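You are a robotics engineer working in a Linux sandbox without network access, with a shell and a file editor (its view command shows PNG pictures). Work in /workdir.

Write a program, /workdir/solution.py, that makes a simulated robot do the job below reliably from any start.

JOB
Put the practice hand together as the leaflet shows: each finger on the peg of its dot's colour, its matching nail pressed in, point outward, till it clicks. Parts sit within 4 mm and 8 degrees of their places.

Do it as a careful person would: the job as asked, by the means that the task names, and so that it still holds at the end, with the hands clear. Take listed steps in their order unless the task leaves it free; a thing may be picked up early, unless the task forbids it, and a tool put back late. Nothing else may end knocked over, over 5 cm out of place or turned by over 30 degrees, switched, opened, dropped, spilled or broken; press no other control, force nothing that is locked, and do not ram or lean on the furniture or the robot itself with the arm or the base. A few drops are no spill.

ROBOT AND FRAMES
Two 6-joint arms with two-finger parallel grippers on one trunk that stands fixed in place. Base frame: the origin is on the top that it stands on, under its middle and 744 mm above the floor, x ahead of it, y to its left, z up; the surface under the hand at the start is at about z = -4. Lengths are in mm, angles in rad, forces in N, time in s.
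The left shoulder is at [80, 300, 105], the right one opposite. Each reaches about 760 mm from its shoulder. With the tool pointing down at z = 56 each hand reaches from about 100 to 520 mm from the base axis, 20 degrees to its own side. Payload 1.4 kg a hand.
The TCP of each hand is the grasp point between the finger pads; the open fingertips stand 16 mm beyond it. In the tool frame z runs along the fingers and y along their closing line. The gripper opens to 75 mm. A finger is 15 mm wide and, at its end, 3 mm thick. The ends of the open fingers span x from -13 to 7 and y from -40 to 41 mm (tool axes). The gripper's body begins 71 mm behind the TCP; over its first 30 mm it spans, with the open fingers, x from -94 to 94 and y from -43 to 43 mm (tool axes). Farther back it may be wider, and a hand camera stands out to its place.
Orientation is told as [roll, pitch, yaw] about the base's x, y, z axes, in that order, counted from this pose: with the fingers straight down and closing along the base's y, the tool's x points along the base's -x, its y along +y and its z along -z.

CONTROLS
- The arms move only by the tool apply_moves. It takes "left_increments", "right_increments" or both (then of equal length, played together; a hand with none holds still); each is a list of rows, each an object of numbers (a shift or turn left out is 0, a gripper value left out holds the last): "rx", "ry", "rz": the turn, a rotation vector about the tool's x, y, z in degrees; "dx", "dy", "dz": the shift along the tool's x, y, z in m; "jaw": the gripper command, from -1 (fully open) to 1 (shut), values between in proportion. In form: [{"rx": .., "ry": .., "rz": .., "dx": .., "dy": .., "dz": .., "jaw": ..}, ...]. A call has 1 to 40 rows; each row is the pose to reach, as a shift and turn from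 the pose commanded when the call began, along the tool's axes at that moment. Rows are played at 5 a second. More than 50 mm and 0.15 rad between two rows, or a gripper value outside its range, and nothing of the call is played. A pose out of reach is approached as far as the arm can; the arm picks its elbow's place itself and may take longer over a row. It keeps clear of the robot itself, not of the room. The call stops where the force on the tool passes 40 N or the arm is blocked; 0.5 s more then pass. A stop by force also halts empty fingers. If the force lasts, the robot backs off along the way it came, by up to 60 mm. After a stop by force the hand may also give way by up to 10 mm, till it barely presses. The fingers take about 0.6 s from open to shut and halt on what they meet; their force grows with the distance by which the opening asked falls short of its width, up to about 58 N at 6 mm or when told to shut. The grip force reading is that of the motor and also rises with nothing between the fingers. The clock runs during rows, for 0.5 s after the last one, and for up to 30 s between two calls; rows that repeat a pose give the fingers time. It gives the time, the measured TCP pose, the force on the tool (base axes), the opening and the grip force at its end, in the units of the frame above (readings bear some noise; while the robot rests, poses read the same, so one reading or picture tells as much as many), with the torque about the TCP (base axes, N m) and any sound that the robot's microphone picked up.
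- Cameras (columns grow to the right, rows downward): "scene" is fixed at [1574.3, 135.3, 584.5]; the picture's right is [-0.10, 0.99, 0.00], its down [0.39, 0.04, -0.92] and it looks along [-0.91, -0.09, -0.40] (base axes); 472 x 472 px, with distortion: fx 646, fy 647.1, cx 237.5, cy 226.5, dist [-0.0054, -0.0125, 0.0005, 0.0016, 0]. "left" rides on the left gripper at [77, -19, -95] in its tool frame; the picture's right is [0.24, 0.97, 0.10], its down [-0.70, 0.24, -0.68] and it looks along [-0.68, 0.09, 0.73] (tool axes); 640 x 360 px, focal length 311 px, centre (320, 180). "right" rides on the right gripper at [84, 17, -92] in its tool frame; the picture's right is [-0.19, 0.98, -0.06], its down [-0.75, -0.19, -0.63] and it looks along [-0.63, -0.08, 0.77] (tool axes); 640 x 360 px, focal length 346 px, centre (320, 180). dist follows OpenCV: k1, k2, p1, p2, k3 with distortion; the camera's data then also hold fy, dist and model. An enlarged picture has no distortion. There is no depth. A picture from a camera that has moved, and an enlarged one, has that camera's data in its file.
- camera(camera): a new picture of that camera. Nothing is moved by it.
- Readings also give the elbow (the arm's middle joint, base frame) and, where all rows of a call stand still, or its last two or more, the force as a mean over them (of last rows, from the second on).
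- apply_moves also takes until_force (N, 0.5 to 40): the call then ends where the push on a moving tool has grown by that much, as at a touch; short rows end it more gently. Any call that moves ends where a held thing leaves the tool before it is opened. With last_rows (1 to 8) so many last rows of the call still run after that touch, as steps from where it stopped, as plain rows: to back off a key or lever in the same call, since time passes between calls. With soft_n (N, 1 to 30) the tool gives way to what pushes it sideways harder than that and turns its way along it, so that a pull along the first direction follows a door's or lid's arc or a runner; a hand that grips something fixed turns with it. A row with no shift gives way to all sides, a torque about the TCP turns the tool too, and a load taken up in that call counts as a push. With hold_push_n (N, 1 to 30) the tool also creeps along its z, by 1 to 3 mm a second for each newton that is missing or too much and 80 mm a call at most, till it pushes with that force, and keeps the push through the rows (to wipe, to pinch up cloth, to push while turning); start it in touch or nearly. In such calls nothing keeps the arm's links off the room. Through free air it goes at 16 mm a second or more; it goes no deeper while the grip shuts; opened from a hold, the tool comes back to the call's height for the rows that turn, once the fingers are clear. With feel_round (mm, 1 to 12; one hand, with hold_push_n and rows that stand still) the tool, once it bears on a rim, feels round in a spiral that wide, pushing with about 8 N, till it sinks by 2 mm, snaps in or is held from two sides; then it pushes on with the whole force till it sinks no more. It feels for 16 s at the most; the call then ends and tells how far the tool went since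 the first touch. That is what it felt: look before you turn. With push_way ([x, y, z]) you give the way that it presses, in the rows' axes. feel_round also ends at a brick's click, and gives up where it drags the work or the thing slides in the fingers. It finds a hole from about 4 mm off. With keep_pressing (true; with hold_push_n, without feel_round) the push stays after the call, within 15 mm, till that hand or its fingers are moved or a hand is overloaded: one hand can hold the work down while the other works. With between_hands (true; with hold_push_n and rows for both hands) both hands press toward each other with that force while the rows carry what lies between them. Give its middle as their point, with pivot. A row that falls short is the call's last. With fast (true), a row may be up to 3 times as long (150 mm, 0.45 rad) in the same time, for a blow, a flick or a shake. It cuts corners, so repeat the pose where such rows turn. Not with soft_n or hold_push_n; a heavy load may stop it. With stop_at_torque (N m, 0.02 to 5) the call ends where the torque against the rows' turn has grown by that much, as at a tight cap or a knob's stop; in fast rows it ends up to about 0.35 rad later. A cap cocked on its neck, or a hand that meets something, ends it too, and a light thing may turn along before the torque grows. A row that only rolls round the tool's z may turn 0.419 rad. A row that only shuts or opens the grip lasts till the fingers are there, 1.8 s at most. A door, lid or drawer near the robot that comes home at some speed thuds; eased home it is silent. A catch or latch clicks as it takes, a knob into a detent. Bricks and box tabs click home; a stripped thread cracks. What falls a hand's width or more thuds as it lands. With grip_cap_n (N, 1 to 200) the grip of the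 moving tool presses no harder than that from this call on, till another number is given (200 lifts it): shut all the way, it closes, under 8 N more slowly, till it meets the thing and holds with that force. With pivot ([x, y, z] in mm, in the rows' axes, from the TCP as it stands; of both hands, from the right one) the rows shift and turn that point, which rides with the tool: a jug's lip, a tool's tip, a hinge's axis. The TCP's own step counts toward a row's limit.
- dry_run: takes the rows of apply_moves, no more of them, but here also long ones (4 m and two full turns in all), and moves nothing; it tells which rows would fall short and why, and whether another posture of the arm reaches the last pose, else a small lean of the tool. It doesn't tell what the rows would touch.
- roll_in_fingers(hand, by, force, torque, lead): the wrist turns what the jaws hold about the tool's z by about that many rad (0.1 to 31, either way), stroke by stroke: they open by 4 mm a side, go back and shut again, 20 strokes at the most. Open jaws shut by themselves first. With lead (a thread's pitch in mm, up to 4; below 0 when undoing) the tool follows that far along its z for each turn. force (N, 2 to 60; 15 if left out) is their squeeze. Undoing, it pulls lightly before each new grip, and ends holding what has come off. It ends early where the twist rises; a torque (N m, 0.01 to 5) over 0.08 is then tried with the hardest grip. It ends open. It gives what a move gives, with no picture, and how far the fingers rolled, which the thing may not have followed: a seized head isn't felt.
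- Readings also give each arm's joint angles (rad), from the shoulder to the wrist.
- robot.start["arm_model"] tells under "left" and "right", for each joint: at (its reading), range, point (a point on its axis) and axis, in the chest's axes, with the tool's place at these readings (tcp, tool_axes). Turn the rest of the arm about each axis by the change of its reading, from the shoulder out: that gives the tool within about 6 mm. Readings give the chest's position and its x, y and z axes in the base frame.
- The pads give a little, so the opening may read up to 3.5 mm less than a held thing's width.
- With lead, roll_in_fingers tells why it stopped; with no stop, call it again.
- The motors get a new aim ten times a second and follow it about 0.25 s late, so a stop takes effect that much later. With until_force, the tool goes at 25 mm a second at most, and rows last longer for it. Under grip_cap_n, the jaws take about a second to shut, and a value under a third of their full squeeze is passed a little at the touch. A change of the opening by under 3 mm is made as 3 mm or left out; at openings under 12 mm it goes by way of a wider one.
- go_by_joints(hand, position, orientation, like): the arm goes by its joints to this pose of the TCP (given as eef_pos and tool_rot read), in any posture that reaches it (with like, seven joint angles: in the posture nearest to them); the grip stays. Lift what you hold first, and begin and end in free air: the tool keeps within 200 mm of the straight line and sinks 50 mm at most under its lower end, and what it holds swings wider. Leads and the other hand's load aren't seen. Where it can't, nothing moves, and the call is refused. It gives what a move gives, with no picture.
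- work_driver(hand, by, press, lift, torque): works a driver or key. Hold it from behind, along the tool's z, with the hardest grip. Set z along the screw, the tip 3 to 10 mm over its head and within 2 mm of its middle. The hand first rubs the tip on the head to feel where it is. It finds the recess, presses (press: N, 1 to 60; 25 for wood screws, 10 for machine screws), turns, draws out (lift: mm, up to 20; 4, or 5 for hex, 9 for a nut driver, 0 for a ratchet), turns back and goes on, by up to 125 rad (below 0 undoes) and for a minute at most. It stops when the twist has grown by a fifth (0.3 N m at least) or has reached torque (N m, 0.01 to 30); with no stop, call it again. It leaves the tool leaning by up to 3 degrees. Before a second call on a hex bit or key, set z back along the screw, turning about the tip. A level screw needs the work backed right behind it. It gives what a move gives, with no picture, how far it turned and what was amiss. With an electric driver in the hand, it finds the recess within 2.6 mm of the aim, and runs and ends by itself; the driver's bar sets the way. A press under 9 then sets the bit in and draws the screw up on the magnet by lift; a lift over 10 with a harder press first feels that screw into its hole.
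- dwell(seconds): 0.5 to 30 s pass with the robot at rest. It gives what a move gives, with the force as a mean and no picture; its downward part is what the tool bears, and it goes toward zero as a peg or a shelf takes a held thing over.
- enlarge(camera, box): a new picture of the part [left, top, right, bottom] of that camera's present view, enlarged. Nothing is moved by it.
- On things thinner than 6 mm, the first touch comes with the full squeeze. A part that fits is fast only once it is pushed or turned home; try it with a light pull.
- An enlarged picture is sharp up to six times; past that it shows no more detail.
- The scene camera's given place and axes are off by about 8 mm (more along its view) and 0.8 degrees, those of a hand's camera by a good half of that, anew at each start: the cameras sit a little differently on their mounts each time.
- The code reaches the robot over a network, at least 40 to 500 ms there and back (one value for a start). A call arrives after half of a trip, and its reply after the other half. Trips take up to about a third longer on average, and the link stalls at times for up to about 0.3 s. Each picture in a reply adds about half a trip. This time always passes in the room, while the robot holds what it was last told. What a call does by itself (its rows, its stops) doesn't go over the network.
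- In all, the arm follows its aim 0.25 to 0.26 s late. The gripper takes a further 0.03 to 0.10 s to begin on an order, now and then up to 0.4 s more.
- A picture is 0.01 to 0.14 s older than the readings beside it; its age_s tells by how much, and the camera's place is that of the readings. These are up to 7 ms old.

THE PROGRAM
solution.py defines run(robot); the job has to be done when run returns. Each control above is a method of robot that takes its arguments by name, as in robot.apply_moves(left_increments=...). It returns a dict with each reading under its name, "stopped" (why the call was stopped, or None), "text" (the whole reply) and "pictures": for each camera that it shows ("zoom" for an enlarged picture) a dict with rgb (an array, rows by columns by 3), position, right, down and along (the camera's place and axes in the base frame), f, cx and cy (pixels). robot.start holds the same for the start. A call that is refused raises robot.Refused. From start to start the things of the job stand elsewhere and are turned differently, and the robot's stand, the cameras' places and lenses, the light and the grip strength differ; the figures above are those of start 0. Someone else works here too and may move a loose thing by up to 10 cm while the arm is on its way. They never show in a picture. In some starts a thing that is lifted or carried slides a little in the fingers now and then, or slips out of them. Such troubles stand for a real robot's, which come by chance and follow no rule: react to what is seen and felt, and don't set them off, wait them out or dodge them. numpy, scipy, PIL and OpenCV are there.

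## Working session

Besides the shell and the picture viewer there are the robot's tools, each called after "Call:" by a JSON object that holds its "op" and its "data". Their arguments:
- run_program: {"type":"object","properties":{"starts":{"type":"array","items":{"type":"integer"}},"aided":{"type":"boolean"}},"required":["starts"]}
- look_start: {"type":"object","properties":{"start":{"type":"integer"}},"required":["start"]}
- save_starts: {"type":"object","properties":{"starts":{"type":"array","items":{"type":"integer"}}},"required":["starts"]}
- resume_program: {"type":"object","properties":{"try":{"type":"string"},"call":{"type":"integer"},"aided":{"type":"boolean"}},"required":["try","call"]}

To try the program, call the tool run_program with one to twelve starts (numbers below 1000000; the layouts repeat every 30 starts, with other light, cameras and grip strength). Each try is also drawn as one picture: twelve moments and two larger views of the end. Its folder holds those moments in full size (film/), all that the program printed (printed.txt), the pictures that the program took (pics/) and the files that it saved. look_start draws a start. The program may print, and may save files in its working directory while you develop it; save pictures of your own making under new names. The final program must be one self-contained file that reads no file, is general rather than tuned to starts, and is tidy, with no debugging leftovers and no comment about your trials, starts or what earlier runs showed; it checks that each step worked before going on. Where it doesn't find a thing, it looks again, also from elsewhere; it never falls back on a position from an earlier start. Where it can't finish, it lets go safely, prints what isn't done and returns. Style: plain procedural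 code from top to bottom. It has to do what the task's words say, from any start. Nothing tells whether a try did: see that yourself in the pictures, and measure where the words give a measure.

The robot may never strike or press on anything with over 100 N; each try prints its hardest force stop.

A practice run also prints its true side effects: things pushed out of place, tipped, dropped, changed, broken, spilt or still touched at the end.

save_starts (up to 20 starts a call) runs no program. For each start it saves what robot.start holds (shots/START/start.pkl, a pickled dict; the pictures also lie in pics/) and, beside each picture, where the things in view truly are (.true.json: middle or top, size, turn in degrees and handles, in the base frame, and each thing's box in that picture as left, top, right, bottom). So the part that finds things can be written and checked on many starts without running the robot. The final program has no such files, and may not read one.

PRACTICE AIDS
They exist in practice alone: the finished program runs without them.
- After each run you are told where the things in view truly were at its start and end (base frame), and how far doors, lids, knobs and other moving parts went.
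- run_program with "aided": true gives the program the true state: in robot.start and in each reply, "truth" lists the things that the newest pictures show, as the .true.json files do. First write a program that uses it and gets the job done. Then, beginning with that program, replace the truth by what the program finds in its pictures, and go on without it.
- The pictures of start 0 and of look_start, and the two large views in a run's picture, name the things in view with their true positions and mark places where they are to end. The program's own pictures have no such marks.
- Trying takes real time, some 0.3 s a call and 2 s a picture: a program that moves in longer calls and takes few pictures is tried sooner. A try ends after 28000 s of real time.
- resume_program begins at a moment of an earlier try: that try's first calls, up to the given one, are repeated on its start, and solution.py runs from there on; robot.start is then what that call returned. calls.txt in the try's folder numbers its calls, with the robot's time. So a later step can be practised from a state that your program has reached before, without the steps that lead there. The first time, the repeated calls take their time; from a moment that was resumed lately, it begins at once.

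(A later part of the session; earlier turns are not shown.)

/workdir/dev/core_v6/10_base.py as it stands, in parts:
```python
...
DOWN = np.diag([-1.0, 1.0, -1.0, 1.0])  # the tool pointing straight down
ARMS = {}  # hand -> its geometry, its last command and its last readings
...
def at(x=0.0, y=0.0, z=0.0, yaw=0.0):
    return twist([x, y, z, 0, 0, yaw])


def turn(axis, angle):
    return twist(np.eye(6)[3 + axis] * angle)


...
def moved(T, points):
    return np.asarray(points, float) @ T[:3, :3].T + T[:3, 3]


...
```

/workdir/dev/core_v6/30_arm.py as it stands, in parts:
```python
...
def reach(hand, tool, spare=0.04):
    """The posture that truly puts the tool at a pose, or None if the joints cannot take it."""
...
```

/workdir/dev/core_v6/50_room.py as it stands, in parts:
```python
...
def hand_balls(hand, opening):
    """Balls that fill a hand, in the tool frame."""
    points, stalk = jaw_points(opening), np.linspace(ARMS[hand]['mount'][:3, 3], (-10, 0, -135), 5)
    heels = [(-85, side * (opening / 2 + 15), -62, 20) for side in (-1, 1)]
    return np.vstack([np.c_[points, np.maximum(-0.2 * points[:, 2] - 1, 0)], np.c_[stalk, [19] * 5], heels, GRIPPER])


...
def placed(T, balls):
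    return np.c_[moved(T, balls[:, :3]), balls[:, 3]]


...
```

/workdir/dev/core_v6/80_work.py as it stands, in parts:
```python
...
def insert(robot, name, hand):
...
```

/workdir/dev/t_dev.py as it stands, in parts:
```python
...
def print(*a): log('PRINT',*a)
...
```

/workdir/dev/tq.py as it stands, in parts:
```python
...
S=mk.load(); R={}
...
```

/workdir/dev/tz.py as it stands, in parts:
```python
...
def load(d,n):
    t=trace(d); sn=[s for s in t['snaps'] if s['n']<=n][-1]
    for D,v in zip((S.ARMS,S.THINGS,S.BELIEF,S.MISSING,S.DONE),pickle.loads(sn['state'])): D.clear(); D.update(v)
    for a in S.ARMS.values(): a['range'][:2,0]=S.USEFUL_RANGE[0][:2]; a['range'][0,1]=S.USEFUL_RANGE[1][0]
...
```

```bash
cd /workdir; cat dev/core/10_base.py dev/core/20_shapes.py dev/core/30_arm.py
```

```text
"""Put the practice hand together: five fingers on their pegs, then five nails into the tips.

The hand cameras find the things by their colours and measure them by their outlines. One Kalman
filter holds where the things lie, how large they are and how far the arms' readings are off, so
the arms are steered in true places. The world frame is the base frame with z = 0 on the table.
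"""
import functools
import itertools
import re

import cv2
import numpy as np
from scipy.spatial import ConvexHull
from scipy.spatial.distance import cdist
from scipy.spatial.transform import Rotation

HANDS = ('left', 'right')
COLOURS = ('teal', 'blue', 'yellow', 'purple', 'red')  # in the order of the leaflet's steps
UP = np.array([0.0, 0.0, 1.0])
DOWN = np.diag([-1.0, 1.0, -1.0, 1.0])  # the tool pointing straight down

ARMS = {}  # hand -> its geometry, its last command and its last readings
THINGS = {}  # name -> what carries it, its pose on that, and its shape
BELIEF = {}  # the filter: mean 'x', covariance 'cov', and each unknown's 'slot' in them
MISSING = {}  # the things that have to be looked for, and how often that was done in vain
DONE = set()  # the parts that sit in their seats
TRIED = []  # the poses that the hands have gone for with the present part
SOUNDS = []  # what has been heard
CHANCE = np.random.default_rng(0)


# ---------------------------------------------------------------- geometry

def pose(rotation, position):
    T = np.eye(4)
    T[:3, :3], T[:3, 3] = rotation, position
    return T


def twist(d):
    """The pose given by a shift and a rotation vector."""
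    return pose(cv2.Rodrigues(np.array(d[3:], float))[0], d[:3])


def untwist(T):
    return np.r_[T[:3, 3], Rotation.from_matrix(T[:3, :3]).as_rotvec()]


def how_far(A, B):
    """The distance and the angle between two poses."""
    return np.linalg.norm(untwist(np.linalg.solve(A, B)).reshape(2, 3), axis=1)


def at(x=0.0, y=0.0, z=0.0, yaw=0.0):
    return twist([x, y, z, 0, 0, yaw])


def turn(axis, angle):
    return twist(np.eye(6)[3 + axis] * angle)


def scaled(factor):
    return np.diag([factor, factor, factor, 1.0])


def rigid(T):
    """The pose without its scale."""
    return T @ scaled(1 / np.linalg.norm(T[:3, 0]))


def moved(T, points):
    return np.asarray(points, float) @ T[:3, :3].T + T[:3, 3]


def heading(T):
    return np.arctan2(-T[0, 1], T[1, 1])


def unit(v):
    return v / np.linalg.norm(v)


def other_hand(hand):
    return HANDS[hand == HANDS[0]]
# ---------------------------------------------------------------- the kit's shapes, at size 1
# A finger's origin is the mouth of its socket, a nail's the end of its tab; both point along -y.

PAINT = {'table': (170, 145, 185), 'black': (45, 45, 48), 'jaw': (40, 40, 42),
         'skin': (210, 150, 110), 'slot': (80, 41, 27), 'grey': (185, 185, 185),
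         'dim': (125, 122, 122), 'white': (220, 215, 210), 'red': (190, 25, 30), 'yellow': (220, 175, 25),
         'teal': (25, 150, 135), 'blue': (35, 70, 190), 'purple': (95, 35, 160)}
PAINTS = list(PAINT)
FINGER = {'teal': (95.5, 9.82, 51.1), 'blue': (88.5, 9.39, 47.6), 'yellow': (83.5, 9.6, 45.1),
          'purple': (69.5, 8.54, 37.8), 'red': (65.5, 11.22, 35.7)}  # length, half width, knuckle
NAIL = {'teal': 7.5, 'blue': 7.16, 'yellow': 7.35, 'purple': 6.51, 'red': 8.56}  # half width
PEG = {'teal': (-2.13, -11.95, 5), 'blue': (-26.66, -8.91, -9), 'yellow': (22.37, -6.74, 19),
       'purple': (-50.27, -0.57, -25), 'red': (44.26, 36.66, 52)}  # x, y, degrees on the board
PLATE_TOP, PEG_HEIGHT, STAND_FLOOR = 12.0, 11.05, 13.3
SOCKET_FROM_ROOT, SLOT_FROM_TIP, NAIL_BED, TAB_LENGTH = 12.6, 10.5, 12.0, 5.0
FINGER_TOP = 20.9
FINGER_SECTION = [(.452, 0), (.787, .1), (.956, .248), (1, .555), (.943, .768), (.785, .902), (.427, 1)]
NAIL_SECTION = [(.666, 0), (.958, .222), (1, .592), (.937, .774), (.666, .941), (.235, 1)]
NAIL_RINGS = [(8, .52, 5.18, 7.98), (6.3, .839, 5, 8.68), (2.3, 1, 5, 9.08), (-7.7, 1, 5, 9.1),
              (-14.75, .823, 4.9, 8.56), (-19.8, .522, 5.08, 7.75), (-21.8, .252, 5.34, 7.07)]
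PALM = [(-44.5, 14.6, 14.8), (-55.2, 21.2, 18.5), (-56.2, 48.8, 18.6), (-40.4, 101.4, 16.8),
        (8.1, 99.8, 15.2), (28.6, 67.3, 21.6), (26.4, 14.7, 15.2), (-48.3, 14.6, 25.5),
        (-55.9, 21.7, 27.6), (-56.4, 38, 31.1), (-54.8, 61.4, 33.4), (-47.5, 78.6, 37.2),
        (-40.1, 101.4, 36), (11.3, 102.6, 36.4), (26.5, 67.5, 37.3), (28.1, 40.1, 31.9),
        (26.8, 20, 30.4), (30.3, 14.7, 26.1), (-12.8, 14.7, 30.8), (-44.5, 18.6, 33.7),
        (17.5, 17.4, 32.8), (-11.7, 22.9, 36.7), (-48.3, 49.1, 39.4), (14.6, 50.2, 39.9),
        (-12, 60, 44.3), (-31.8, 102.2, 46.2), (1.2, 99.5, 47.9)]
STEP_PANEL = np.array([(-174, 200), (-105, 190), (-125, 134), (-196, 146)])
PANELS = [('black', [(80, 16), (172, 16), (172, 105), (80, 105)]), ('black', STEP_PANEL),
          ('black', [(-58.6, 109), (38.4, 95.5), (9.4, 17), (-89.6, 36)])]  # x, z on the leaflet's face
PANELS += [('dim', STEP_PANEL + shift) for shift in ((100, 0), (201, 0), (302, 0), (-5, -113))]
# Cuts through a jaw: z; back x, front x and y of its inner face; the same of its outer face.
JAW = [(16.3, -5, 3.7, .56, -5, 5.64, 2.19), (14.72, -5.7, 6.01, -.06, -6, 6.11, 3),
       (-11.77, -29.11, 11, .75, -25, 6.18, 7.68), (-26.96, -42.97, 8.2, 1.9, -36, 6.52, 13.7),
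       (-53.87, -67.89, 10.77, 3.43, -55, 6.27, 25.18), (-66, -78, -20, 4.8, -75, -1.6, 29.8)]
JAW_TIP = 16.3


def solid(corners, paint, trust=0.0, lead=0.0):
    """A convex piece. Its outline weighs `trust` in a fit; it shows through `lead` mm of cover."""
    corners = np.asarray(corners, float)
    faces = np.unique(ConvexHull(corners).equations.round(5), axis=0)
    return dict(corners=corners, faces=faces, paint=PAINTS.index(paint), trust=trust, lead=lead)


def block(*levels):
    """The corners of stacked rectangles, each given as half width, half length and height."""
    return np.array([(i * x, j * y, z) for x, y, z in levels for i in (-1, 1) for j in (-1, 1)])


def rounded_block(x, y, low, high, radius):
    ways = np.array([unit(np.array(w)) for w in itertools.product((0, 1), repeat=3) if any(w)])
    corner = np.array([x, y, (high - low) / 2]) - radius + radius * ways
    return np.vstack([corner * s for s in itertools.product((-1, 1), repeat=3)]) + [0, 0, (low + high) / 2]


def rings(section, half_width, rows):
    """Cuts through a part, each given as y, share of the width, and lowest and highest z."""
    x, t = np.vstack([section, np.array(section) * [-1, 1]]).T
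    return [np.c_[x * share * half_width, x * 0 + y, low + t * (high - low)] for y, share, low, high in rows]


def seat_of(name):
    """The thing that takes this finger or nail, and the part's pose on it."""
    colour, kind = name.split()
    if kind == 'finger':
        x, y, degrees = PEG[colour]
        return 'board', at(x, y, PLATE_TOP, np.radians(degrees))
    y = SOCKET_FROM_ROOT + SLOT_FROM_TIP - FINGER[colour][0]
    return colour + ' finger', at(0, y, NAIL_BED - TAB_LENGTH)


def on_leaflet(x, z):
    return np.array([x, z * np.tan(np.pi / 6) - 99, z])


def finger_shape(colour):
    length, half_width, knuckle = FINGER[colour]
    rows = [(0, .732, 2.12, 16.88), (3.53, .944, 0, 19.72), (11.54, 1, 0, 20.73), (26.13, .943, 0, 18.91),
            (knuckle - 4.94, .915, 0, 18), (knuckle, .963, 0, 18.6), (knuckle + 4.25, .886, 0, 17),
            (length - 21.3, .867, 0, 15.45), (length - 18.9, .847, 0, 12.05), (length - 5, .81, 0, 12.05),
            (length - 1.5, .64, 1.07, 11.08), (length, .378, 3.08, 9.06)]
    cuts = rings(FINGER_SECTION, half_width, [(SOCKET_FROM_ROOT - r[0],) + r[1:] for r in rows])
    a = np.arange(20) * np.pi / 10
    dot = [(4.18 * np.cos(t), SOCKET_FROM_ROOT - 11.5 + 4.18 * np.sin(t), z)
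           for t in a for z in (FINGER_TOP - .63, FINGER_TOP)]
    slot = block((2.34, 4.84, 11.08), (2.34, 4.84, 11.1)) + [0, seat_of(colour + ' nail')[1][1, 3], 0]
    pieces = [solid(np.vstack(pair), 'skin', .6) for pair in zip(cuts, cuts[1:])]
    pieces += [solid(dot, colour, 1, 2), solid(slot, 'slot', .6, 3)]
    rough = [np.vstack([cuts[k][[0, 2, 4, 6, 7, 9, 11, 13]] for k in part]) for part in ((0, 2, 7), (8, 9, 11))]
    return pieces, [solid(corners, 'skin') for corners in rough]


def shape_of(name):
    """A thing's pieces as the cameras see them, and as the arms keep clear of them."""
    colour, kind = name.split()[0], name.split()[-1]
    if kind == 'finger':
        return finger_shape(colour)
    if kind == 'nail':
        pieces = [solid(np.vstack(rings(NAIL_SECTION, NAIL[colour], NAIL_RINGS)), colour, 1),
                  solid(block((1.4, 3.9, 0), (2, 4.5, 1.2), (2, 4.5, TAB_LENGTH)), 'white', .5)]
        rough = rings([(1, 0), (1, 1)], NAIL[colour], NAIL_RINGS[::2])
        return pieces, [solid(np.vstack(rough), colour), pieces[1]]
    if kind == 'board':
        peg = block((3.04, 8.04, 0), (3.04, 8.04, 9), (1.86, 6.86, PEG_HEIGHT))
        pegs = [solid(moved(seat_of(c + ' finger')[1], peg), c, 1) for c in COLOURS]
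        palm = solid(PALM, 'skin', .1)
        pieces = [solid(rounded_block(103, 115, 2.1, PLATE_TOP, 2.85), 'black', .4),
                  solid(rounded_block(32.2, 7.1, PLATE_TOP, 52.1, 5.7) + [-14.1, 106.2, 0], 'white', .1)]
        rough = [solid(block((103, 115, 0), (103, 115, PLATE_TOP)), 'black'),
                 solid(block((32, 7, 0), (32, 7, 52)) + [-14, 106, 0], 'white')]
        return pieces + pegs + [palm], rough + pegs + [palm]
    if kind == 'holder':
        plate = solid(rounded_block(45, 97.5, 0, 5.1, 1.3), 'grey', .3)
        return [plate], [solid(block((45, 97.5, 0), (45, 97.5, 5), (40, 84, 23)), 'grey')]
    tent = np.array([(x, y, z) for x in (-210, 210) for y, z in ((-99, 0), (54, 265), (96, 0))])
    panels = [solid([on_leaflet(x, z) - (0, d, 0) for x, z in corners for d in (0, .1)], paint, .1, 2)
              for paint, corners in PANELS]
    return [solid(tent, 'white', .05)] + panels, [solid(tent * [1.04, 1.08, 1.05], 'white')]


def jaw_cuts(opening):
    """The corners of the cuts through both jaws, in the tool frame: jaw, cut, corner, xyz."""
    cuts = np.array([[(a, y, z), (b, y, z), (c, w, z), (d, w, z)] for z, a, b, y, c, d, w in JAW])
    cuts = cuts + [0, opening / 2, 0]
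    return np.array([cuts, cuts * [1, -1, 1]])


@functools.lru_cache(8)
def jaw_shape(opening):
    return [solid(np.vstack(pair), 'jaw', 1.0 if pair[1][0, 2] > -60 else 0.0)
            for jaw in jaw_cuts(opening) for pair in zip(jaw, jaw[1:])]


# ---------------------------------------------------------------- the arms
# A posture is: azimuth, shoulder (from upright), elbow, wrist pitch, wrist side, roll.

USEFUL_RANGE = [-2.3, -0.58, 0.2, -2, -1.4, -3], [2.3, 2, 3, 2, 1.4, 3]  # elbow bent, hand over the table


def read_tool(reply, hand):
    rotation = Rotation.from_euler('xyz', reply[hand + '_tool_rot']).as_matrix()
    return pose(rotation, reply[hand + '_eef_pos']) @ DOWN


def describe_arm(start, hand):
    model = start['arm_model'][hand]
    lift = np.array([0, 0, start['chest position'][2]])
    point, axis = np.array(model['point']) + lift, np.array(model['axis'])
    tool = pose(np.array(model['tool_axes']).T, np.array(model['tcp']) + lift)
    wrist = point[6] + axis[6] * ((point[5] - point[6]) @ axis[6])
    arm = dict(foot=np.r_[point[0, :2], point[1, 2]], out=np.linalg.norm(point[1, :2] - point[0, :2]),
               lengths=np.linalg.norm([point[3] - point[1], point[4] - point[3], wrist - point[4]], axis=1),
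               wrist=moved(np.linalg.inv(tool), wrist))
    used = [0, 1, 3, 4, 5, 6]
    sense = np.sign([axis[0, 2], 1, 1, 1, axis[5] @ np.cross(wrist - point[4], axis[4]), -axis[6] @ tool[:3, 2]])
    room = np.array(model['range'])[used] - np.array(model['at'])[used, None]
    arm['range'] = np.clip(np.sort(posture(arm, tool)[:, None] + sense[:, None] * room).T, *USEFUL_RANGE).T
    picture = start['pictures'][hand]
    axes = Rotation.from_matrix(np.c_[picture['right'], picture['down'], picture['along']]).as_matrix()
    arm['mount'] = np.linalg.inv(read_tool(start, hand)) @ pose(axes, picture['position'])
    return dict(arm, lens=lens_of(picture))


def posture(arm, tool, stretch=False):
    """The posture in which the arm reads this tool pose. If it is too far: None, or the arm stretched."""
    wrist = moved(tool, arm['wrist']) - arm['foot']
    azimuth = np.arctan2(wrist[1], wrist[0])
    flat = at(yaw=-azimuth)[:3, :3]
    (r, _, z), (x, _, along) = flat @ wrist, (flat @ tool[:3, :3]).T
    upper, fore, neck = arm['lengths']
    side, slope = np.arcsin(np.clip(along[1], -1, 1)), np.pi - np.arctan2(along[0], -along[2])
    r, z = r - arm['out'] - neck * np.sin(slope), z - neck * np.cos(slope)
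    span = np.hypot(r, z)
    if stretch:
        span = np.clip(span, abs(upper - fore) + 0.01, upper + fore - 0.01)
    if not abs(upper - fore) < span < upper + fore:
        return None
    shoulder = np.arctan2(r, z) - np.arccos((upper ** 2 + span ** 2 - fore ** 2) / (2 * upper * span))
    elbow = np.pi - np.arccos((upper ** 2 + fore ** 2 - span ** 2) / (2 * upper * fore))
    x = x @ (turn(1, slope) @ turn(0, -side))[:3, :3]
    return np.array([azimuth, shoulder, elbow, slope - shoulder - elbow, side, np.arctan2(-x[1], x[0])])


def skeleton(arm, q):
    """The tool pose of a posture, and a point on each joint's axis with that axis."""
    T = at(*arm['foot'], q[0])
    points, axes = [T[:3, 3]], [T[:3, 2]]
    T = T @ at(arm['out'])
    for angle, length in zip(q[1:4], arm['lengths']):
        points.append(T[:3, 3])
        axes.append(T[:3, 1])
        T = T @ twist([length * np.sin(angle), 0, length * np.cos(angle), 0, angle, 0])
    T = T @ turn(0, -q[4])
    tool = T @ at(yaw=-q[5]) @ at(*-arm['wrist'])
    return tool, np.array(points + [T[:3, 3]] * 2), np.array(axes + [-T[:3, 0], -T[:3, 2]])


def weight_torque(points, axes, place):
    """The torque on each joint, in N m, of one newton that pulls down at a place."""
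    lever = place - points
    return (lever[:, 0] * axes[:, 1] - lever[:, 1] * axes[:, 0]) / 1000


def true_skeleton(hand, q, x=None):
    """Where the arm truly is when it reads this posture."""
    arm, error = ARMS[hand], unknowns(hand, x)
    tool, points, axes = skeleton(arm, q)
    loads = ((1, 10, (points[1] + points[2]) / 2), (2, 10, (points[2] + points[3]) / 2),
             (3, 4, points[4]), (5, 8, moved(tool, (-35, 0, -100))))
    torque = sum(n * weight_torque(points, axes, place) * (np.arange(6) <= joint) for joint, n, place in loads)
    tool, points, axes = skeleton(arm, q + error[JOINTS] + np.repeat(FLEX + error[SAG], 3) * torque)
    stand = at(*arm['foot']) @ twist(error[BASE]) @ at(*-arm['foot'])
    return stand @ tool @ twist(error[WOBBLE]), moved(stand, points), axes


def within_range(arm, q, spare):
    return q is not None and (q > arm['range'][:, 0] + spare).all() and (q < arm['range'][:, 1] - spare).all()


def reach(hand, tool, spare=0.04):
    """The posture that truly puts the tool at a pose, or None if the joints cannot take it."""
    arm, guess = ARMS[hand], tool
    if np.linalg.norm(moved(tool, arm['wrist']) - arm['foot']) > arm['out'] + arm['lengths'].sum() + 25:
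        return None
    for _ in range(3):
        q = posture(arm, guess, stretch=True)
        if not within_range(arm, q, -0.25):
            return None
        guess = tool @ np.linalg.inv(true_skeleton(hand, q)[0]) @ guess
    q = posture(arm, guess)
    return q if within_range(arm, q, spare) else None


# ---------------------------------------------------------------- what is believed

# An arm's unknown errors: joint zeros, stand, sag, camera bracket, and what is left in one posture.
JOINTS, BASE, SAG, LENS, WOBBLE = slice(0, 6), slice(6, 12), slice(12, 14), slice(14, 20), slice(20, 26)
FLEX = np.array([0.001, 0.014])  # rad per N m, of the large joints and of the wrist
WOBBLE_SPREAD = [.4, .4, .3, .002, .002, .0025]
ARM_SPREAD = ([.01, .012, .012, .045, .03, .04] + [10, 6, 8, .005, .017, .004] + [.0004, .003]
              + [4.5, 4.5, 6, .004, .004, .004] + WOBBLE_SPREAD)
PARTS = [colour + kind for kind in (' finger', ' nail') for colour in COLOURS]
NAMES = ['board', 'holder', 'leaflet'] + PARTS
SHAPES = {name: shape_of(name) for name in NAMES}


def begin_belief():
    spreads = {'left': ARM_SPREAD, 'right': ARM_SPREAD, 'size': [.05, .05], **{name: [0] * 6 for name in NAMES}}
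    ends = np.cumsum([len(s) for s in spreads.values()])
    BELIEF['slot'] = {key: np.arange(end - len(s), end) for (key, s), end in zip(spreads.items(), ends)}
    BELIEF['x'] = np.zeros(ends[-1])
    BELIEF['cov'] = np.diag(np.concatenate(list(spreads.values())) ** 2)
    BELIEF.update(floor=TALLEST, table=[], unseen=np.ones(len(SPOTS)))
    for record in (THINGS, DONE, TRIED, SOUNDS):
        record.clear()
    MISSING.update(dict.fromkeys(NAMES, 0))


def unknowns(key, x=None):
    return (BELIEF['x'] if x is None else x)[BELIEF['slot'][key]]


def size_of(name, x=None):
    """The kit has one size, the leaflet another."""
    return 1 + unknowns('size', x)[int(name == 'leaflet')]


def restart(slot, spread):
    BELIEF['x'][slot] = BELIEF['cov'][slot] = BELIEF['cov'][:, slot] = 0
    BELIEF['cov'][slot, slot] = np.square(spread)


def put(name, parent, local, spread):
    """Believe that a thing has this pose on the table (parent None), on a thing or in a hand."""
    THINGS[name] = dict(parent=parent, local=local)
    restart(BELIEF['slot'][name], 0)
    loosen(name, spread)


def loosen(name, spread):
    """Allow for shifts and turns of a thing: in the axes of the tool that holds it, or across, along and up."""
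    slot, parent, local = BELIEF['slot'][name], THINGS[name]['parent'], THINGS[name]['local']
    axes = np.kron(np.eye(2), (local if parent in HANDS else at(yaw=-heading(local)) @ local)[:3, :3])
    BELIEF['cov'][np.ix_(slot, slot)] += axes.T * np.square(spread) @ axes


def local_pose(name, x=None):
    return THINGS[name]['local'] @ twist(unknowns(name, x))


def place_of(name, x=None):
    """The map from the shape of a hand or a thing to the world: its pose, with the kit's size."""
    if name in HANDS:
        return true_skeleton(name, ARMS[name]['q'], x)[0]
    parent = THINGS[name]['parent']
    T = place_of(parent, x) @ local_pose(name, x) if parent else local_pose(name, x)
    return T if parent in NAMES else T @ scaled(size_of(name, x))


def carriers(name):
    """The thing itself and all that carries it."""
    return [name] + carriers(THINGS[name]['parent']) if name in THINGS else [name] if name else []


def riders(name):
    """The thing itself and all that it carries."""
    return [other for other in THINGS if name in carriers(other)]
```

```bash
cd /workdir; cat dev/core/50_room.py dev/core/55_move.py
```

```text
# ---------------------------------------------------------------- keeping clear

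TALLEST = 285  # till the leaflet is found, the hands stay above this height
GRIPPER = np.array([(x, y, -85, 16) for x in (-80, -55, -30, -5) for y in (-30, 0, 30)]
                   + [(-44, 0, -120, 38), (-44, 0, -165, 42)])  # balls: x, y, z, radius
ROUGH_HAND = np.vstack([GRIPPER, (0, 0, -25, 50), (70, 0, -100, 45)])


def jaw_points(opening):
    """Points on both faces of both jaws, closest together at the tips."""
    cuts = jaw_cuts(opening)
    share = np.interp(np.linspace(0, 1, 15) ** 1.7 * 82, JAW_TIP - cuts[0, :, 0, 2], range(len(JAW)))
    low, part = share.astype(int), (share % 1)[:, None, None]
    cuts = cuts[:, low] * (1 - part) + cuts[:, low + 1] * part
    return np.linspace(cuts[:, :, ::2], cuts[:, :, 1::2], 7).reshape(-1, 3)


@functools.lru_cache(None)
def corners_of(name):
    return np.vstack([piece['corners'] for piece in SHAPES[name][1]])


@functools.lru_cache(None)
def skin_of(name):
    return np.unique(np.vstack([piece['corners'] for piece in SHAPES[name][0]]), axis=0)


def seat_pose(name):
    parent, local = seat_of(name)
    return rigid(place_of(parent) @ local)


def middle_of(name):
    return (corners_of(name).min(0) + corners_of(name).max(0)) / 2


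def held_by(hand):
    return next((name for name in THINGS if THINGS[name]['parent'] == hand), None)


def hand_balls(hand, opening):
    """Balls that fill a hand, in the tool frame."""
    points, stalk = jaw_points(opening), np.linspace(ARMS[hand]['mount'][:3, 3], (-10, 0, -135), 5)
    heels = [(-85, side * (opening / 2 + 15), -62, 20) for side in (-1, 1)]
    return np.vstack([np.c_[points, np.maximum(-0.2 * points[:, 2] - 1, 0)], np.c_[stalk, [19] * 5], heels, GRIPPER])


def present_balls(hand):
    """Balls that fill a hand as it is now, and the part that it holds."""
    name, balls = held_by(hand), hand_balls(hand, ARMS[hand]['opening'])
    if name is None:
        return balls
    skin = moved(local_pose(name), skin_of(name) * size_of(name))
    return np.vstack([balls, np.c_[skin, np.zeros(len(skin))]])


def placed(T, balls):
    return np.c_[moved(T, balls[:, :3]), balls[:, 3]]


def apart(balls, others):
    return (cdist(balls[:, :3], others[:, :3]) - balls[:, 3:] - others[:, 3]).min()


def arm_balls(hand, q, balls, first=2):
    """The balls of a hand and of its arm from a joint outward, in the world."""
    tool, points, _ = true_skeleton(hand, q)
    links = np.linspace(points[first:4], points[first + 1:5], 6)[2:].reshape(-1, 3)
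    return np.vstack([placed(tool, balls), (*points[2], 50), np.c_[links, [45] * len(links)]])


def surroundings(hand, without=(), parked=True):
    """What a hand has to keep clear of: the faces of convex pieces, and the other arm's balls."""
    fixed = [block((50, 50, 0), (42, 42, 75)), block((29, 29, 0), (29, 29, 1000))]
    for arm in ARMS.values():
        foot = arm['foot'] * [1, 1, 0]
        fixed += [block((42, 105, 0), (42, 105, 30)) + foot, block((50, 50, 0), (50, 50, 150)) + foot]
    if 'leaflet' in THINGS:  # it stands with its back to a wall
        fixed.append(moved(place_of('leaflet') @ at(0, 285), block((1000, 200, 0), (1000, 200, 1000))))
    faces = [solid(corners, 'black')['faces'] for corners in fixed]
    for name in THINGS:
        if name not in without and carriers(name)[-1] not in HANDS:
            T = place_of(name)
            faces += [piece['faces'] @ np.linalg.inv(T) * np.linalg.norm(T[:3, 0]) for piece in SHAPES[name][1]]
    other = other_hand(hand)
    balls = arm_balls(other, ARMS[other]['rest' if parked else 'q'], ROUGH_HAND, 1)
    starts = np.cumsum([0] + [len(piece) for piece in faces[:-1]])
    return dict(faces=np.vstack(faces), starts=starts, balls=balls, floor=BELIEF['floor'])


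def gap(room, balls):
    """The least distance from some balls to the surroundings."""
    heights = room['faces'][:, :3] @ balls[:, :3].T + room['faces'][:, 3:]
    gaps = np.vstack([np.maximum.reduceat(heights, room['starts']), balls[:, 2] - room['floor']])
    return min((gaps - balls[:, 3]).min(), apart(room['balls'], balls) - 25)


def clearance(hand, q, room, balls):
    return gap(room, arm_balls(hand, q, balls))


def beyond_work(balls):
    """How far some balls stand out of the part of the table that the robot and the things take up."""
    taken = [arm['foot'][:2] + (x, y) for arm in ARMS.values() for x in (-40, 400) for y in (-40, 40)]
    sides = ConvexHull(taken + BELIEF['table']).equations
    return (balls[:, :2] @ sides[:, :2].T + sides[:, 2] + balls[:, 3:]).max()


def between(hand, a, b, length=34.0, angle=0.125):
    """Postures from a to b, so close that the tool goes no more than a length and an angle."""
    tools = [skeleton(ARMS[hand], q)[0] for q in np.linspace(a, b, 9)]
    count = 8 * np.max([how_far(A, B) / (length, angle) for A, B in zip(tools, tools[1:])])
    return list(np.linspace(a, b, int(count) + 2)[1:])


def route(hand, goal):
    """The corners of a free way through the joints to a posture."""
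    arm, room, balls = ARMS[hand], surroundings(hand, parked=False), present_balls(hand)
    ends = [arm['q'], goal]
    tools = [true_skeleton(hand, q)[0] for q in ends]
    gaps = [clearance(hand, q, room, balls) for q in ends]
    ways = [[]]
    for lift in (25, 60, 110):
        over = [reach(hand, at(z=lift) @ tool) for tool in tools]
        ways += [way for way in (over[:1], over[1:], over) if all(q is not None for q in way)]
    for lift in (0.2, 0.45, 0.8):
        over = [np.maximum(q - [0, lift, 0, 0, 0, 0], arm['range'][:, 0] + 0.05) for q in ends]
        ways += [over[:1], over[1:], over]
    ways += [[np.r_[q[0], arm['rest'][1:4], q[4:]] for q in ends], [arm['rest']]]
    for spread in np.linspace(0.15, 0.7, 400):
        near = np.linspace(*ends, 5)[[1, 3]] + CHANCE.normal(0, spread, (2, 6))
        ways.append(list(np.clip(near, arm['range'][:, 0] + 0.05, arm['range'][:, 1] - 0.05)))
    for wanted in (20, 8):
        for way in ways:
            corners = [ends[0]] + way + [goal]
            steps = (q for a, b in zip(corners, corners[1:]) for q in between(hand, a, b, 14, 0.1))
            if all(clearance(hand, q, room, balls) >= min(wanted, *(
                    g - 1 + 1.5 * wanted * abs(q - end).max() for g, end in zip(gaps, ends))) for q in steps):
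                return corners[1:]
    raise RuntimeError('no free way for the %s hand' % hand)


def best_posture(hand, costs, *arguments):
    """Search at random for the posture whose costs add up to the least. Gives it and that sum."""
    low, high = (ARMS[hand]['range'] + [0.08, -0.08]).T
    best, least = ARMS[hand]['q'], np.inf
    for spread in np.r_[np.zeros(1500), np.geomspace(0.5, 0.02, 1500)]:
        q = np.clip(CHANCE.normal(best, spread), low, high) if spread else CHANCE.uniform(low, high)
        for total in itertools.accumulate(costs(hand, q, *arguments)):
            if total >= least:
                break
        else:
            best, least = q, total
    return best, least
# ---------------------------------------------------------------- moving

STIFFNESS = np.array([80.0, 80, 80, 10, 10, 10])  # N m per rad of each joint
LAG = np.array([0, 0.004, 0.005, -0.0055, 0, 0])  # rad by which each joint mostly rests short
EMPTY = 1.0  # shut jaws that read less hold nothing


def listen(reply):
    SOUNDS.extend(re.findall('snap|pop', str(reply.get('heard'))))
    return reply


def note(reply):
    for hand, arm in ARMS.items():
        arm.update(q=posture(arm, read_tool(reply, hand), stretch=True), opening=reply[hand + '_grip_width'])
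    return listen(reply)


def take_command(robot, hand):
    """Rows count from the arm's command. Where the robot may have changed that, make it the present pose."""
    arm = ARMS[hand]
    tool, command = (skeleton(arm, arm[key])[0] @ DOWN for key in ('q', 'command'))
    if arm['halted'] or (how_far(command, tool) > (9, 0.022)).any():
        arm.update(command=arm['q'], halted=False)
        note(robot.go_by_joints(hand=hand, position=tool[:3, 3].tolist(),
                                orientation=Rotation.from_matrix(tool[:3, :3]).as_euler('xyz').tolist()))


def play(robot, hand, postures, opening=None, **options):
    """Command one posture after the other, and the jaws' opening. Gives the last reply."""
    arm = ARMS[hand]
    for first in range(0, len(postures), 24):
        back, rows = np.linalg.inv(skeleton(arm, arm['command'])[0]), []
        for q in postures[first:first + 24]:
            d = untwist(back @ skeleton(arm, q)[0])
            rows.append(dict(zip(('dx', 'dy', 'dz', 'rx', 'ry', 'rz'), np.r_[d[:3] / 1000, np.degrees(d[3:])].tolist())))
            if opening is not None:
                rows[-1]['jaw'] = float(1 - 2 * opening / 75)
        reply = note(robot.apply_moves(**{hand + '_increments': rows}, **options))
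        arm['command'] = q
        if reply['stopped'] or opening is None and 'out of reach' in reply['text']:
            arm.update(command=arm['q'], halted=True)
            raise RuntimeError('the %s arm stopped: %s' % (hand, reply['stopped'] or 'out of reach'))
    return reply


def go(robot, hand, goal):
    """Go to a posture by a free way."""
    postures = [ARMS[hand]['command']]
    for corner in route(hand, goal):
        postures += between(hand, postures[-1], corner) + [corner]
    play(robot, hand, postures[1:])


def park(robot, hand):
    if abs(ARMS[hand]['q'] - ARMS[hand]['rest']).max() > 0.1:
        go(robot, hand, ARMS[hand]['rest'])


def travel(robot, hand, goal):
    park(robot, other_hand(hand))
    go(robot, hand, goal)


def set_jaws(robot, hand, opening, **options):
    return play(robot, hand, [ARMS[hand]['command']] * 2, opening, **options)


def read_arms(start):
    for hand, outward in zip(HANDS, (0.2, -0.2)):
        rest = np.array([outward, -0.25, 0.95, 1.55, 0, 0])
        ARMS[hand] = describe_arm(start, hand)
        ARMS[hand].update(rest=rest, command=rest, lag=LAG, way_out=None, halted=False, sightings=0)
    note(start)


def raise_arms(robot):
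    """Let each camera see its own jaws, and raise its arm in an upright plane."""
    for hand, arm in ARMS.items():
        measure(take_view(robot, hand), [hand])
        set_jaws(robot, hand, 18)
        high = np.r_[arm['q'][0], arm['rest'][1:]]
        play(robot, hand, between(hand, arm['command'], high) + between(hand, high, arm['rest']))
```

```bash
cd /workdir; cat dev/core/70_look.py; cat dev/tz.py; cat dev/tq.py | head -40
```

```text
# ---------------------------------------------------------------- looking

SPOTS = np.array([(x, y, 0.0) for x in range(-20, 821, 40) for y in range(-640, 641, 40)])  # all within reach


def close_view(robot, hand, places):
    """A view from where the hand is, sharpest around some places."""
    view = take_view(robot, hand)
    enlarge_on(robot, view, places, 12)
    return view


def outline_of(name):
    return moved(place_of(name), corners_of(name))


def nearest_hand(place):
    return min(HANDS, key=lambda hand: np.linalg.norm(ARMS[hand]['foot'] - place))


def overlooked(view, camera):
    """How likely a thing at each spot is to be overlooked in a view from this camera pose."""
    seen = (SPOTS - camera[:3, 3]) @ camera[:3, :3]
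    hidden = kinds_at(view, pixels(view['pictures'][0], seen)[None])[0] == HIDDEN
    return np.where(hidden, 1, np.minimum(0.35 + (np.linalg.norm(seen, axis=1) / 1000) ** 4, 1))


def left_to_see(near, radius):
    """Each spot's share of what is left to see in the neighbourhood of a place."""
    weights = BELIEF['unseen'] / (1 + (np.linalg.norm(SPOTS - near, axis=1) / radius) ** 6)
    return weights / weights.sum()


def lookout(near):
    """The spot at which to look next. It counts as partly seen from now on, even if it cannot be seen."""
    around = cdist(SPOTS, SPOTS) < 150
    best = np.argmax(around @ left_to_see(near, 255))
    BELIEF['unseen'][around[best]] *= 0.9
    return SPOTS[best]


def view_costs(hand, q, target, distance, blank, weights, here, room, balls):
    camera = skeleton(ARMS[hand], q)[0] @ ARMS[hand]['mount']
    sight = target - camera[:3, 3]
    yield 8 * (1 - unit(sight) @ camera[:3, :3] @ [0, -0.14, 0.99]) + 2 * (1 + unit(sight)[2])
    yield 5 * np.log(np.linalg.norm(sight) / distance) ** 2 + (np.linalg.norm(camera[:3, 3] - here) < distance / 4)
    yield 0.05 * abs(q - ARMS[hand]['q']).max() + 0.1 * q[4] ** 2 + 2.5 * weights @ overlooked(blank, camera)
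    body, line = arm_balls(hand, q, balls), np.c_[np.linspace(camera[:3, 3], target, 20), np.zeros(20)]
    yield not BELIEF['floor'] and gap(room, line[:14]) < 5
    yield 0 if gap(room, body) > 25 and beyond_work(body) < 100 else np.inf


def vantage(hand, target, distance):
    """A new posture from which the hand's camera looks past the jaws and down at a place as well as it can."""
    blank = dict(hand=hand, pictures=[ARMS[hand]['lens']])
    blank['kinds'] = blot_out(blank, np.zeros(ARMS[hand]['lens']['size'][::-1], np.uint8), [hand], KIND, 7)
    weights, here = left_to_see(target, distance / 3), (place_of(hand) @ ARMS[hand]['mount'])[:3, 3]
    return best_posture(hand, view_costs, target, distance, blank, weights, here,
                        surroundings(hand), present_balls(hand))[0]


def look_around(robot, hand, target, distance, names):
    """Look at a place from a new side. Gives the names of the things that were seen."""
    if not held_by(hand) and ARMS[hand]['opening'] < 70 and not BELIEF['floor']:
        set_jaws(robot, hand, 75)
    travel(robot, hand, vantage(hand, np.array(target, float), distance))
    view, seen = overview(robot, hand), []
    BELIEF['unseen'] *= overlooked(view, camera_pose(view))
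    for name in names:
        if carriers(name)[-1] in HANDS:
            continue
        if (name not in MISSING and doubt_of(view, name) < 12 and measure(view, [name])
                or (name in MISSING or name not in DONE) and find(view, name)):
            seen.append(name)
            ARMS[hand]['sightings'] += 1
            if MISSING.pop(name, None) is not None:
                front = corners_of(name)[:, 1] < (0 if name == 'leaflet' else np.inf)
                BELIEF['table'] += list(outline_of(name)[front, :2])
    return seen


def survey(robot):
    """Find the things from high above, then let each arm take its bearings on the board."""
    wanted = NAMES[:-len(COLOURS)]
    for hand in sorted(HANDS * 2) * 4:
        complete = all(name in THINGS for name in wanted)
        if ARMS[hand]['sightings'] < 4 or not complete:
            target = place_of('board')[:3, 3] if complete else lookout((360, ARMS[hand]['foot'][1] / 3, 0))
            attempt(robot, look_around, hand, target, 520, wanted)
    if 'board' not in THINGS:
        raise RuntimeError('the board is nowhere to be seen')
    BELIEF['floor'] = 0
    for hand, distance in itertools.product(HANDS[::-1], (340, 260)):
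        BELIEF['unseen'][:] = 1
        attempt(robot, look_around, hand, place_of('board')[:3, 3], distance, wanted)


def miss(name, why='the %s is not where it was'):
    MISSING.setdefault(name, 0)
    raise RuntimeError(why % name)


def look_for(robot, name):
    """Look once more for a missing thing: first where it was believed, then ever farther around that."""
    count, clues = MISSING[name], [name] + ['holder'] * name.endswith('nail') + ['board']
    last = next(place_of(other)[:3, 3] for other in clues if other in THINGS)
    if count == 0:
        BELIEF['unseen'][:] = 1
    MISSING[name] += 1
    target = last if count < 3 else lookout(last)
    hand = nearest_hand(CHANCE.normal(target, 100 * min(count, 2)))
    names = sorted(NAMES, key=lambda other: other in PARTS and other in MISSING)
    look_around(robot, hand, target, (260, 340, 220, 400)[count % 4], names)
# tz.py RUN n name : best pick at the last snapshot before n
import sys,time,numpy as np
from tr import *
def load(d,n):
    t=trace(d); sn=[s for s in t['snaps'] if s['n']<=n][-1]
    for D,v in zip((S.ARMS,S.THINGS,S.BELIEF,S.MISSING,S.DONE),pickle.loads(sn['state'])): D.clear(); D.update(v)
    for a in S.ARMS.values(): a['range'][:2,0]=S.USEFUL_RANGE[0][:2]; a['range'][0,1]=S.USEFUL_RANGE[1][0]
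def _g(g): return '%s p%d r%d k%d %s'%(S.moved(g,(0,0,S.JAW_TIP)).round(1),np.degrees(np.arcsin(np.clip(g[1,2],-1,1))),np.degrees(np.arctan2(g[0,2],-g[2,2])),np.degrees(g[1,1]),'rt'[int(g[1,0]<0)])
if __name__=='__main__':
  for a in sys.argv[1:]:
    d,n,name=a.split(':'); load(d,int(n)); T=S.rigid(S.place_of(name)); t0=time.time()
    try:
        h,g=S.best_pick(name); room=S.surroundings(h,[name]); q=S.reach(h,T@g)
        print(a,T[:2,3].round(),round(np.degrees(S.heading(T))),h,_g(g),'tilt %d cost %.1f'%(np.degrees(np.arcsin(g[2,1])),S.grip_cost(name,g)),'free %.1f'%S.clearance(h,q,room,S.hand_balls(h,S.span(name,g)+8)),q,'%.0fs'%(time.time()-t0))
    except RuntimeError as e: print(a,T[:2,3].round(),round(np.degrees(S.heading(T))),e,'%.0fs'%(time.time()-t0))
# outcome of tilted grips
import glob,pickle,sys,numpy as np,mk
S=mk.load(); R={}
for f in sorted(sum((glob.glob(f'/workdir/runs/{b}_*/trace.pkl') for b in sys.argv[1:]),[])):
    t=pickle.load(open(f,'rb')); L=open(f.replace('trace.pkl','log.txt')).read().split('\n'); P=[s for s in t['snaps'] if s['kind']=='plan']; I=[i for i,l in enumerate(L) if 'STEP' in l]+[len(L)]
    for s,i,j in zip(P,I,I[1:]):
        if s['args'][0]!='pick': continue
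        _,n,h,g=s['args']; side,skew,pitch=(int(round(np.degrees(np.arcsin(abs(v))))) for v in (g[2,1],g[1,1],g[1,2])); pr=[l for l in L[i:j] if 'PRINT' in l]
        low=S.moved(g,S.jaw_cuts(15)[:,0])[...,2].min(1).max()
        o='ok' if not pr else 'MISS' if 'missed' in pr[0] else 'slip' if 'left the tool' in pr[0] else 'noshow' if 'does not show' in pr[0] else None
        if o and (side>5 or skew>20 or pitch>35): R.setdefault((n.split()[1],side,skew,pitch//20*20,round(low)),[]).append(o+('' if o=='ok' and side<25 else f.split('/')[3][9:]))
for k in sorted(R): print(k,' '.join(R[k]))
```

```bash
cd /workdir/dev; cat > /tmp/r1.py <<'E'
import sys; sys.path.insert(0,'/workdir/dev')
from tz import *
load('025_start180',102)
h='right'; arm=S.ARMS[h]; print(arm['lengths'],arm['wrist'],arm['out'],arm['foot'],arm['range'])
for z in (2,8,19):
  for roll in (0,90,180):
    out=[]
    for p in range(0,90,5):
        best=None
        for D in range(450,800,4):
            T=S.at(arm['foot'][0]+D,arm['foot'][1],z)@S.turn(1,-np.radians(p))@S.at(yaw=np.radians(roll))@S.DOWN@S.at(z=-S.JAW_TIP)
            if S.reach(h,T,0.04) is not None: best=D
        b=S.placed(T,S.hand_balls(h,0 if roll==90 else 28)); b=b[np.linalg.norm(b[:,:3]-S.moved(T,(0,0,16)),axis=1)>15]
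        out.append('%d:%s/%d'%(p,best,(b[:,2]-b[:,3]).min()))
    print(z,roll,' '.join(out))
E
python3 /tmp/r1.py; python3 tq.py 02[0-5] 01[6-9]
```

```text
[264.01 252.26  73.99] [ -44.03    0.06 -166.29] 20.00099997500125 [  60.  -300.   105.1] [[-2.3   2.3 ]
 [-0.58  2.  ]
 [ 0.2   2.81]
 [-1.3   1.78]
 [-1.4   1.4 ]
 [-2.06  2.06]]
2 0 0:466/2 5:490/1 10:510/1 15:534/0 20:558/0 25:582/0 30:606/0 35:626/-1 40:650/-1 45:674/-1 50:694/-9 55:714/-21 60:730/-32 65:746/-44 70:758/-56 75:770/-67 80:778/-78 85:782/-88
2 90 0:510/11 5:530/11 10:554/10 15:578/10 20:602/9 25:626/8 30:646/8 35:670/7 40:690/6 45:706/5 50:726/4 55:742/3 60:754/3 65:762/-2 70:774/-9 75:778/-17 80:782/-25 85:778/-35
2 180 0:None/2 5:None/1 10:None/1 15:None/0 20:None/0 25:None/0 30:None/0 35:None/-2 40:None/-12 45:None/-22 50:None/-32 55:None/-42 60:None/-52 65:None/-61 70:None/-71 75:None/-79 80:None/-88 85:None/-95
8 0 0:466/8 5:486/7 10:510/7 15:530/6 20:554/6 25:578/5 30:602/5 35:626/4 40:650/4 45:670/4 50:690/-3 55:710/-15 60:730/-26 65:746/-38 70:758/-50 75:770/-61 80:778/-72 85:782/-82
8 90 0:506/17 5:530/17 10:554/16 15:578/16 20:598/15 25:622/14 30:646/14 35:666/13 40:686/12 45:706/11 50:726/10 55:738/9 60:754/9 65:762/3 70:774/-3 75:778/-11 80:782/-19 85:782/-29
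8 180 0:None/8 5:None/7 10:None/7 15:None/6 20:None/6 25:None/5 30:None/5 35:None/3 40:None/-6 45:None/-16 50:None/-26 55:None/-36 60:None/-46 65:None/-55 70:None/-65 75:None/-73 80:None/-82 85:None/-89
19 0 0:462/18 5:482/18 10:506/18 15:530/17 20:550/17 25:574/16 30:598/16 35:622/15 40:646/15 45:670/15 50:690/7 55:710/-4 60:726/-15 65:742/-27 70:758/-39 75:770/-50 80:778/-61 85:786/-71
19 90 0:502/28 5:526/28 10:550/27 15:574/27 20:598/26 25:618/25 30:642/25 35:666/24 40:686/23 45:706/22 50:722/21 55:738/20 60:754/20 65:762/14 70:774/7 75:778/0 80:782/-8 85:782/-18
19 180 0:None/18 5:None/18 10:None/18 15:None/17 20:None/17 25:None/16 30:None/16 35:None/14 40:None/4 45:None/-5 50:None/-15 55:None/-25 60:None/-35 65:None/-44 70:None/-54 75:None/-62 80:None/-71 85:None/-78
('finger', 0, 0, 40, 3) ok ok ok ok ok
('finger', 0, 30, 20, 3) ok
('finger', 10, 0, 0, 6) ok ok ok
('finger', 10, 0, 0, 7) noshow33 ok ok ok
('finger', 10, 0, 0, 8) ok
('finger', 10, 15, 20, 7) ok
('finger', 10, 15, 40, 7) ok ok ok
('finger', 10, 29, 20, 8) ok ok
('finger', 10, 44, 0, 12) MISS83 MISS83
('finger', 10, 44, 20, 10) MISS120 MISS123 ok MISS150
('finger', 10, 44, 20, 12) MISS63
('finger', 21, 0, 20, 12) ok
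('finger', 21, 14, 40, 6) MISS30 MISS30
('finger', 21, 14, 40, 12) MISS180
('finger', 21, 14, 40, 13) MISS90 MISS90 MISS90 MISS90
('finger', 21, 14, 40, 14) ok
('finger', 21, 28, 0, 13) MISS153
('finger', 90, 0, 0, 18) ok106 ok151
('finger', 90, 0, 0, 19) ok70
('nail', 10, 0, 0, 6) ok ok ok ok ok ok ok ok ok ok ok ok ok
('nail', 31, 0, 0, 9) ok136
('nail', 90, 0, 0, 15) ok136 ok136
```

```bash
cd /workdir; ls shots | wc -l; cat > /tmp/r2.py <<'E'
import glob,json,numpy as np,pickle
rows=[]
for d in glob.glob('/workdir/shots/*'):
    s=int(d.split('/')[-1]); T={}
    for f in glob.glob(d+'/pics/*.true.json'):
        j=json.load(open(f))
        for t in (j if isinstance(j,list) else j.get('things',[])): T[t['name']]=t
    for n,t in T.items():
        if 'finger' in n or 'thumb' in n or 'nail' in n:
            m=np.array(t.get('middle') or t.get('top')); best=min(((np.hypot(m[0]-80,m[1]-y),y) for y in (-300,300)))
            az=np.degrees(np.arctan2(m[1]-best[1],m[0]-80)); a=(t['turn_deg'] if 'turn_deg' in t else t.get('turn',t.get('turned')))
            rows.append((round(best[0]),s,s%30,n,round((a-90-az+180)%360-180)))
for r in sorted(rows)[::-1][:25]: print(r)
E
python3 /tmp/r2.py || cat shots/0/pics/000_scene.true.json | head -20
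```

```text
40
{"time_s": 0.0, "things": [{"name": "practice hand board", "centre": [409.0, 93.0, 21.0], "size": [195.0, 218.0, 49.0], "yaw": 30.0, "tilt": 0, "foot_top_z": [-4.0, 45.0], "box": [209, 221, 349, 289]}, {"name": "practice thumb", "centre": [602.0, -81.0, 5.0], "size": [20.0, 60.0, 19.0], "yaw": 118.0, "tilt": 0, "foot_top_z": [-4.0, 15.0], "box": [164, 284, 182, 310]}, {"name": "practice index finger", "centre": [396.0, -149.0, 5.0], "size": [17.0, 77.0, 19.0], "yaw": 17.0, "tilt": 0, "foot_top_z": [-4.0, 15.0], "box": [141, 238, 180, 251]}, {"name": "practice middle finger", "centre": [763.0, -98.0, 5.0], "size": [17.0, 88.0, 19.0], "yaw": 114.0, "tilt": 0, "foot_top_z": [-4.0, 15.0], "box": [132, 329, 153, 369]}, {"name": "practice ring finger", "centre": [588.0, -211.0, 5.0], "size": [17.0, 82.0, 19.0], "yaw": -71.0, "tilt": 0, "foot_top_z": [-4.0, 15.0], "box": [99, 278, 110, 304]}, {"name": "practice little finger", "centre": [715.0, -202.0, 5.0], "size": [15.0, 64.0, 19.0], "yaw": 18.0, "tilt": 0, "foot_top_z": [-4.0, 15.0], "box": [66, 319, 108, 335]}, {"name": "red false nail", "centre": [174.0, -19.0, 13.0], "size": [16.0, 28.0, 9.0], "yaw": 173.0, "tilt": 0, "foot_top_z": [8.0, 17.0], "box": [227, 201, 240, 205]}, {"name": "yellow false nail", "centre": [165.0, -87.0, 13.0], "size": [14.0, 28.0, 9.0], "yaw": 173.0, "tilt": 0, "foot_top_z": [8.0, 17.0], "box": [200, 199, 211, 202]}, {"name": "teal false nail", "centre": [182.0, 48.0, 13.0], "size": [14.0, 28.0, 9.0], "yaw": 173.0, "tilt": 0, "foot_top_z": [8.0, 17.0], "box": [256, 205, 269, 208]}, {"name": "blue false nail", "centre": [126.0, -48.0, 13.0], "size": [14.0, 28.0, 9.0], "yaw": 173.0, "tilt": 0, "foot_top_z": [8.0, 17.0], "box": [218, 194, 230, 197]}, {"name": "purple false nail", "centre":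 [134.0, 20.0, 13.0], "size": [12.0, 28.0, 9.0], "yaw": 173.0, "tilt": 0, "foot_top_z": [8.0, 17.0], "box": [246, 196, 258, 200]}, {"name": "leaflet", "centre": [444.0, -374.0, 123.0], "size": [402.0, 184.0, 254.0], "yaw": 175.0, "tilt": 0, "foot_top_z": [-4.0, 250.0], "box": [-10, 112, 124, 308]}, {"name": "nail holder", "centre": [151.0, -21.0, 4.0], "size": [85.0, 185.0, 17.0], "yaw": 173.0, "tilt": 0, "foot_top_z": [-4.0, 13.0], "box": [192, 196, 275, 218]}]}Traceback (most recent call last):
  File "/tmp/r2.py", line 10, in <module>
    m=np.array(t.get('middle') or t.get('top')); best=min(((np.hypot(m[0]-80,m[1]-y),y) for y in (-300,300)))
                                                      ~~~^^^^^^^^^^^^^^^^^^^^^^^^^^^^^^^^^^^^^^^^^^^^^^^^^^^^
  File "/tmp/r2.py", line 10, in <genexpr>
    m=np.array(t.get('middle') or t.get('top')); best=min(((np.hypot(m[0]-80,m[1]-y),y) for y in (-300,300)))
                                                                     ~^^^
IndexError: too many indices for array: array is 0-dimensional, but 1 were indexed
```

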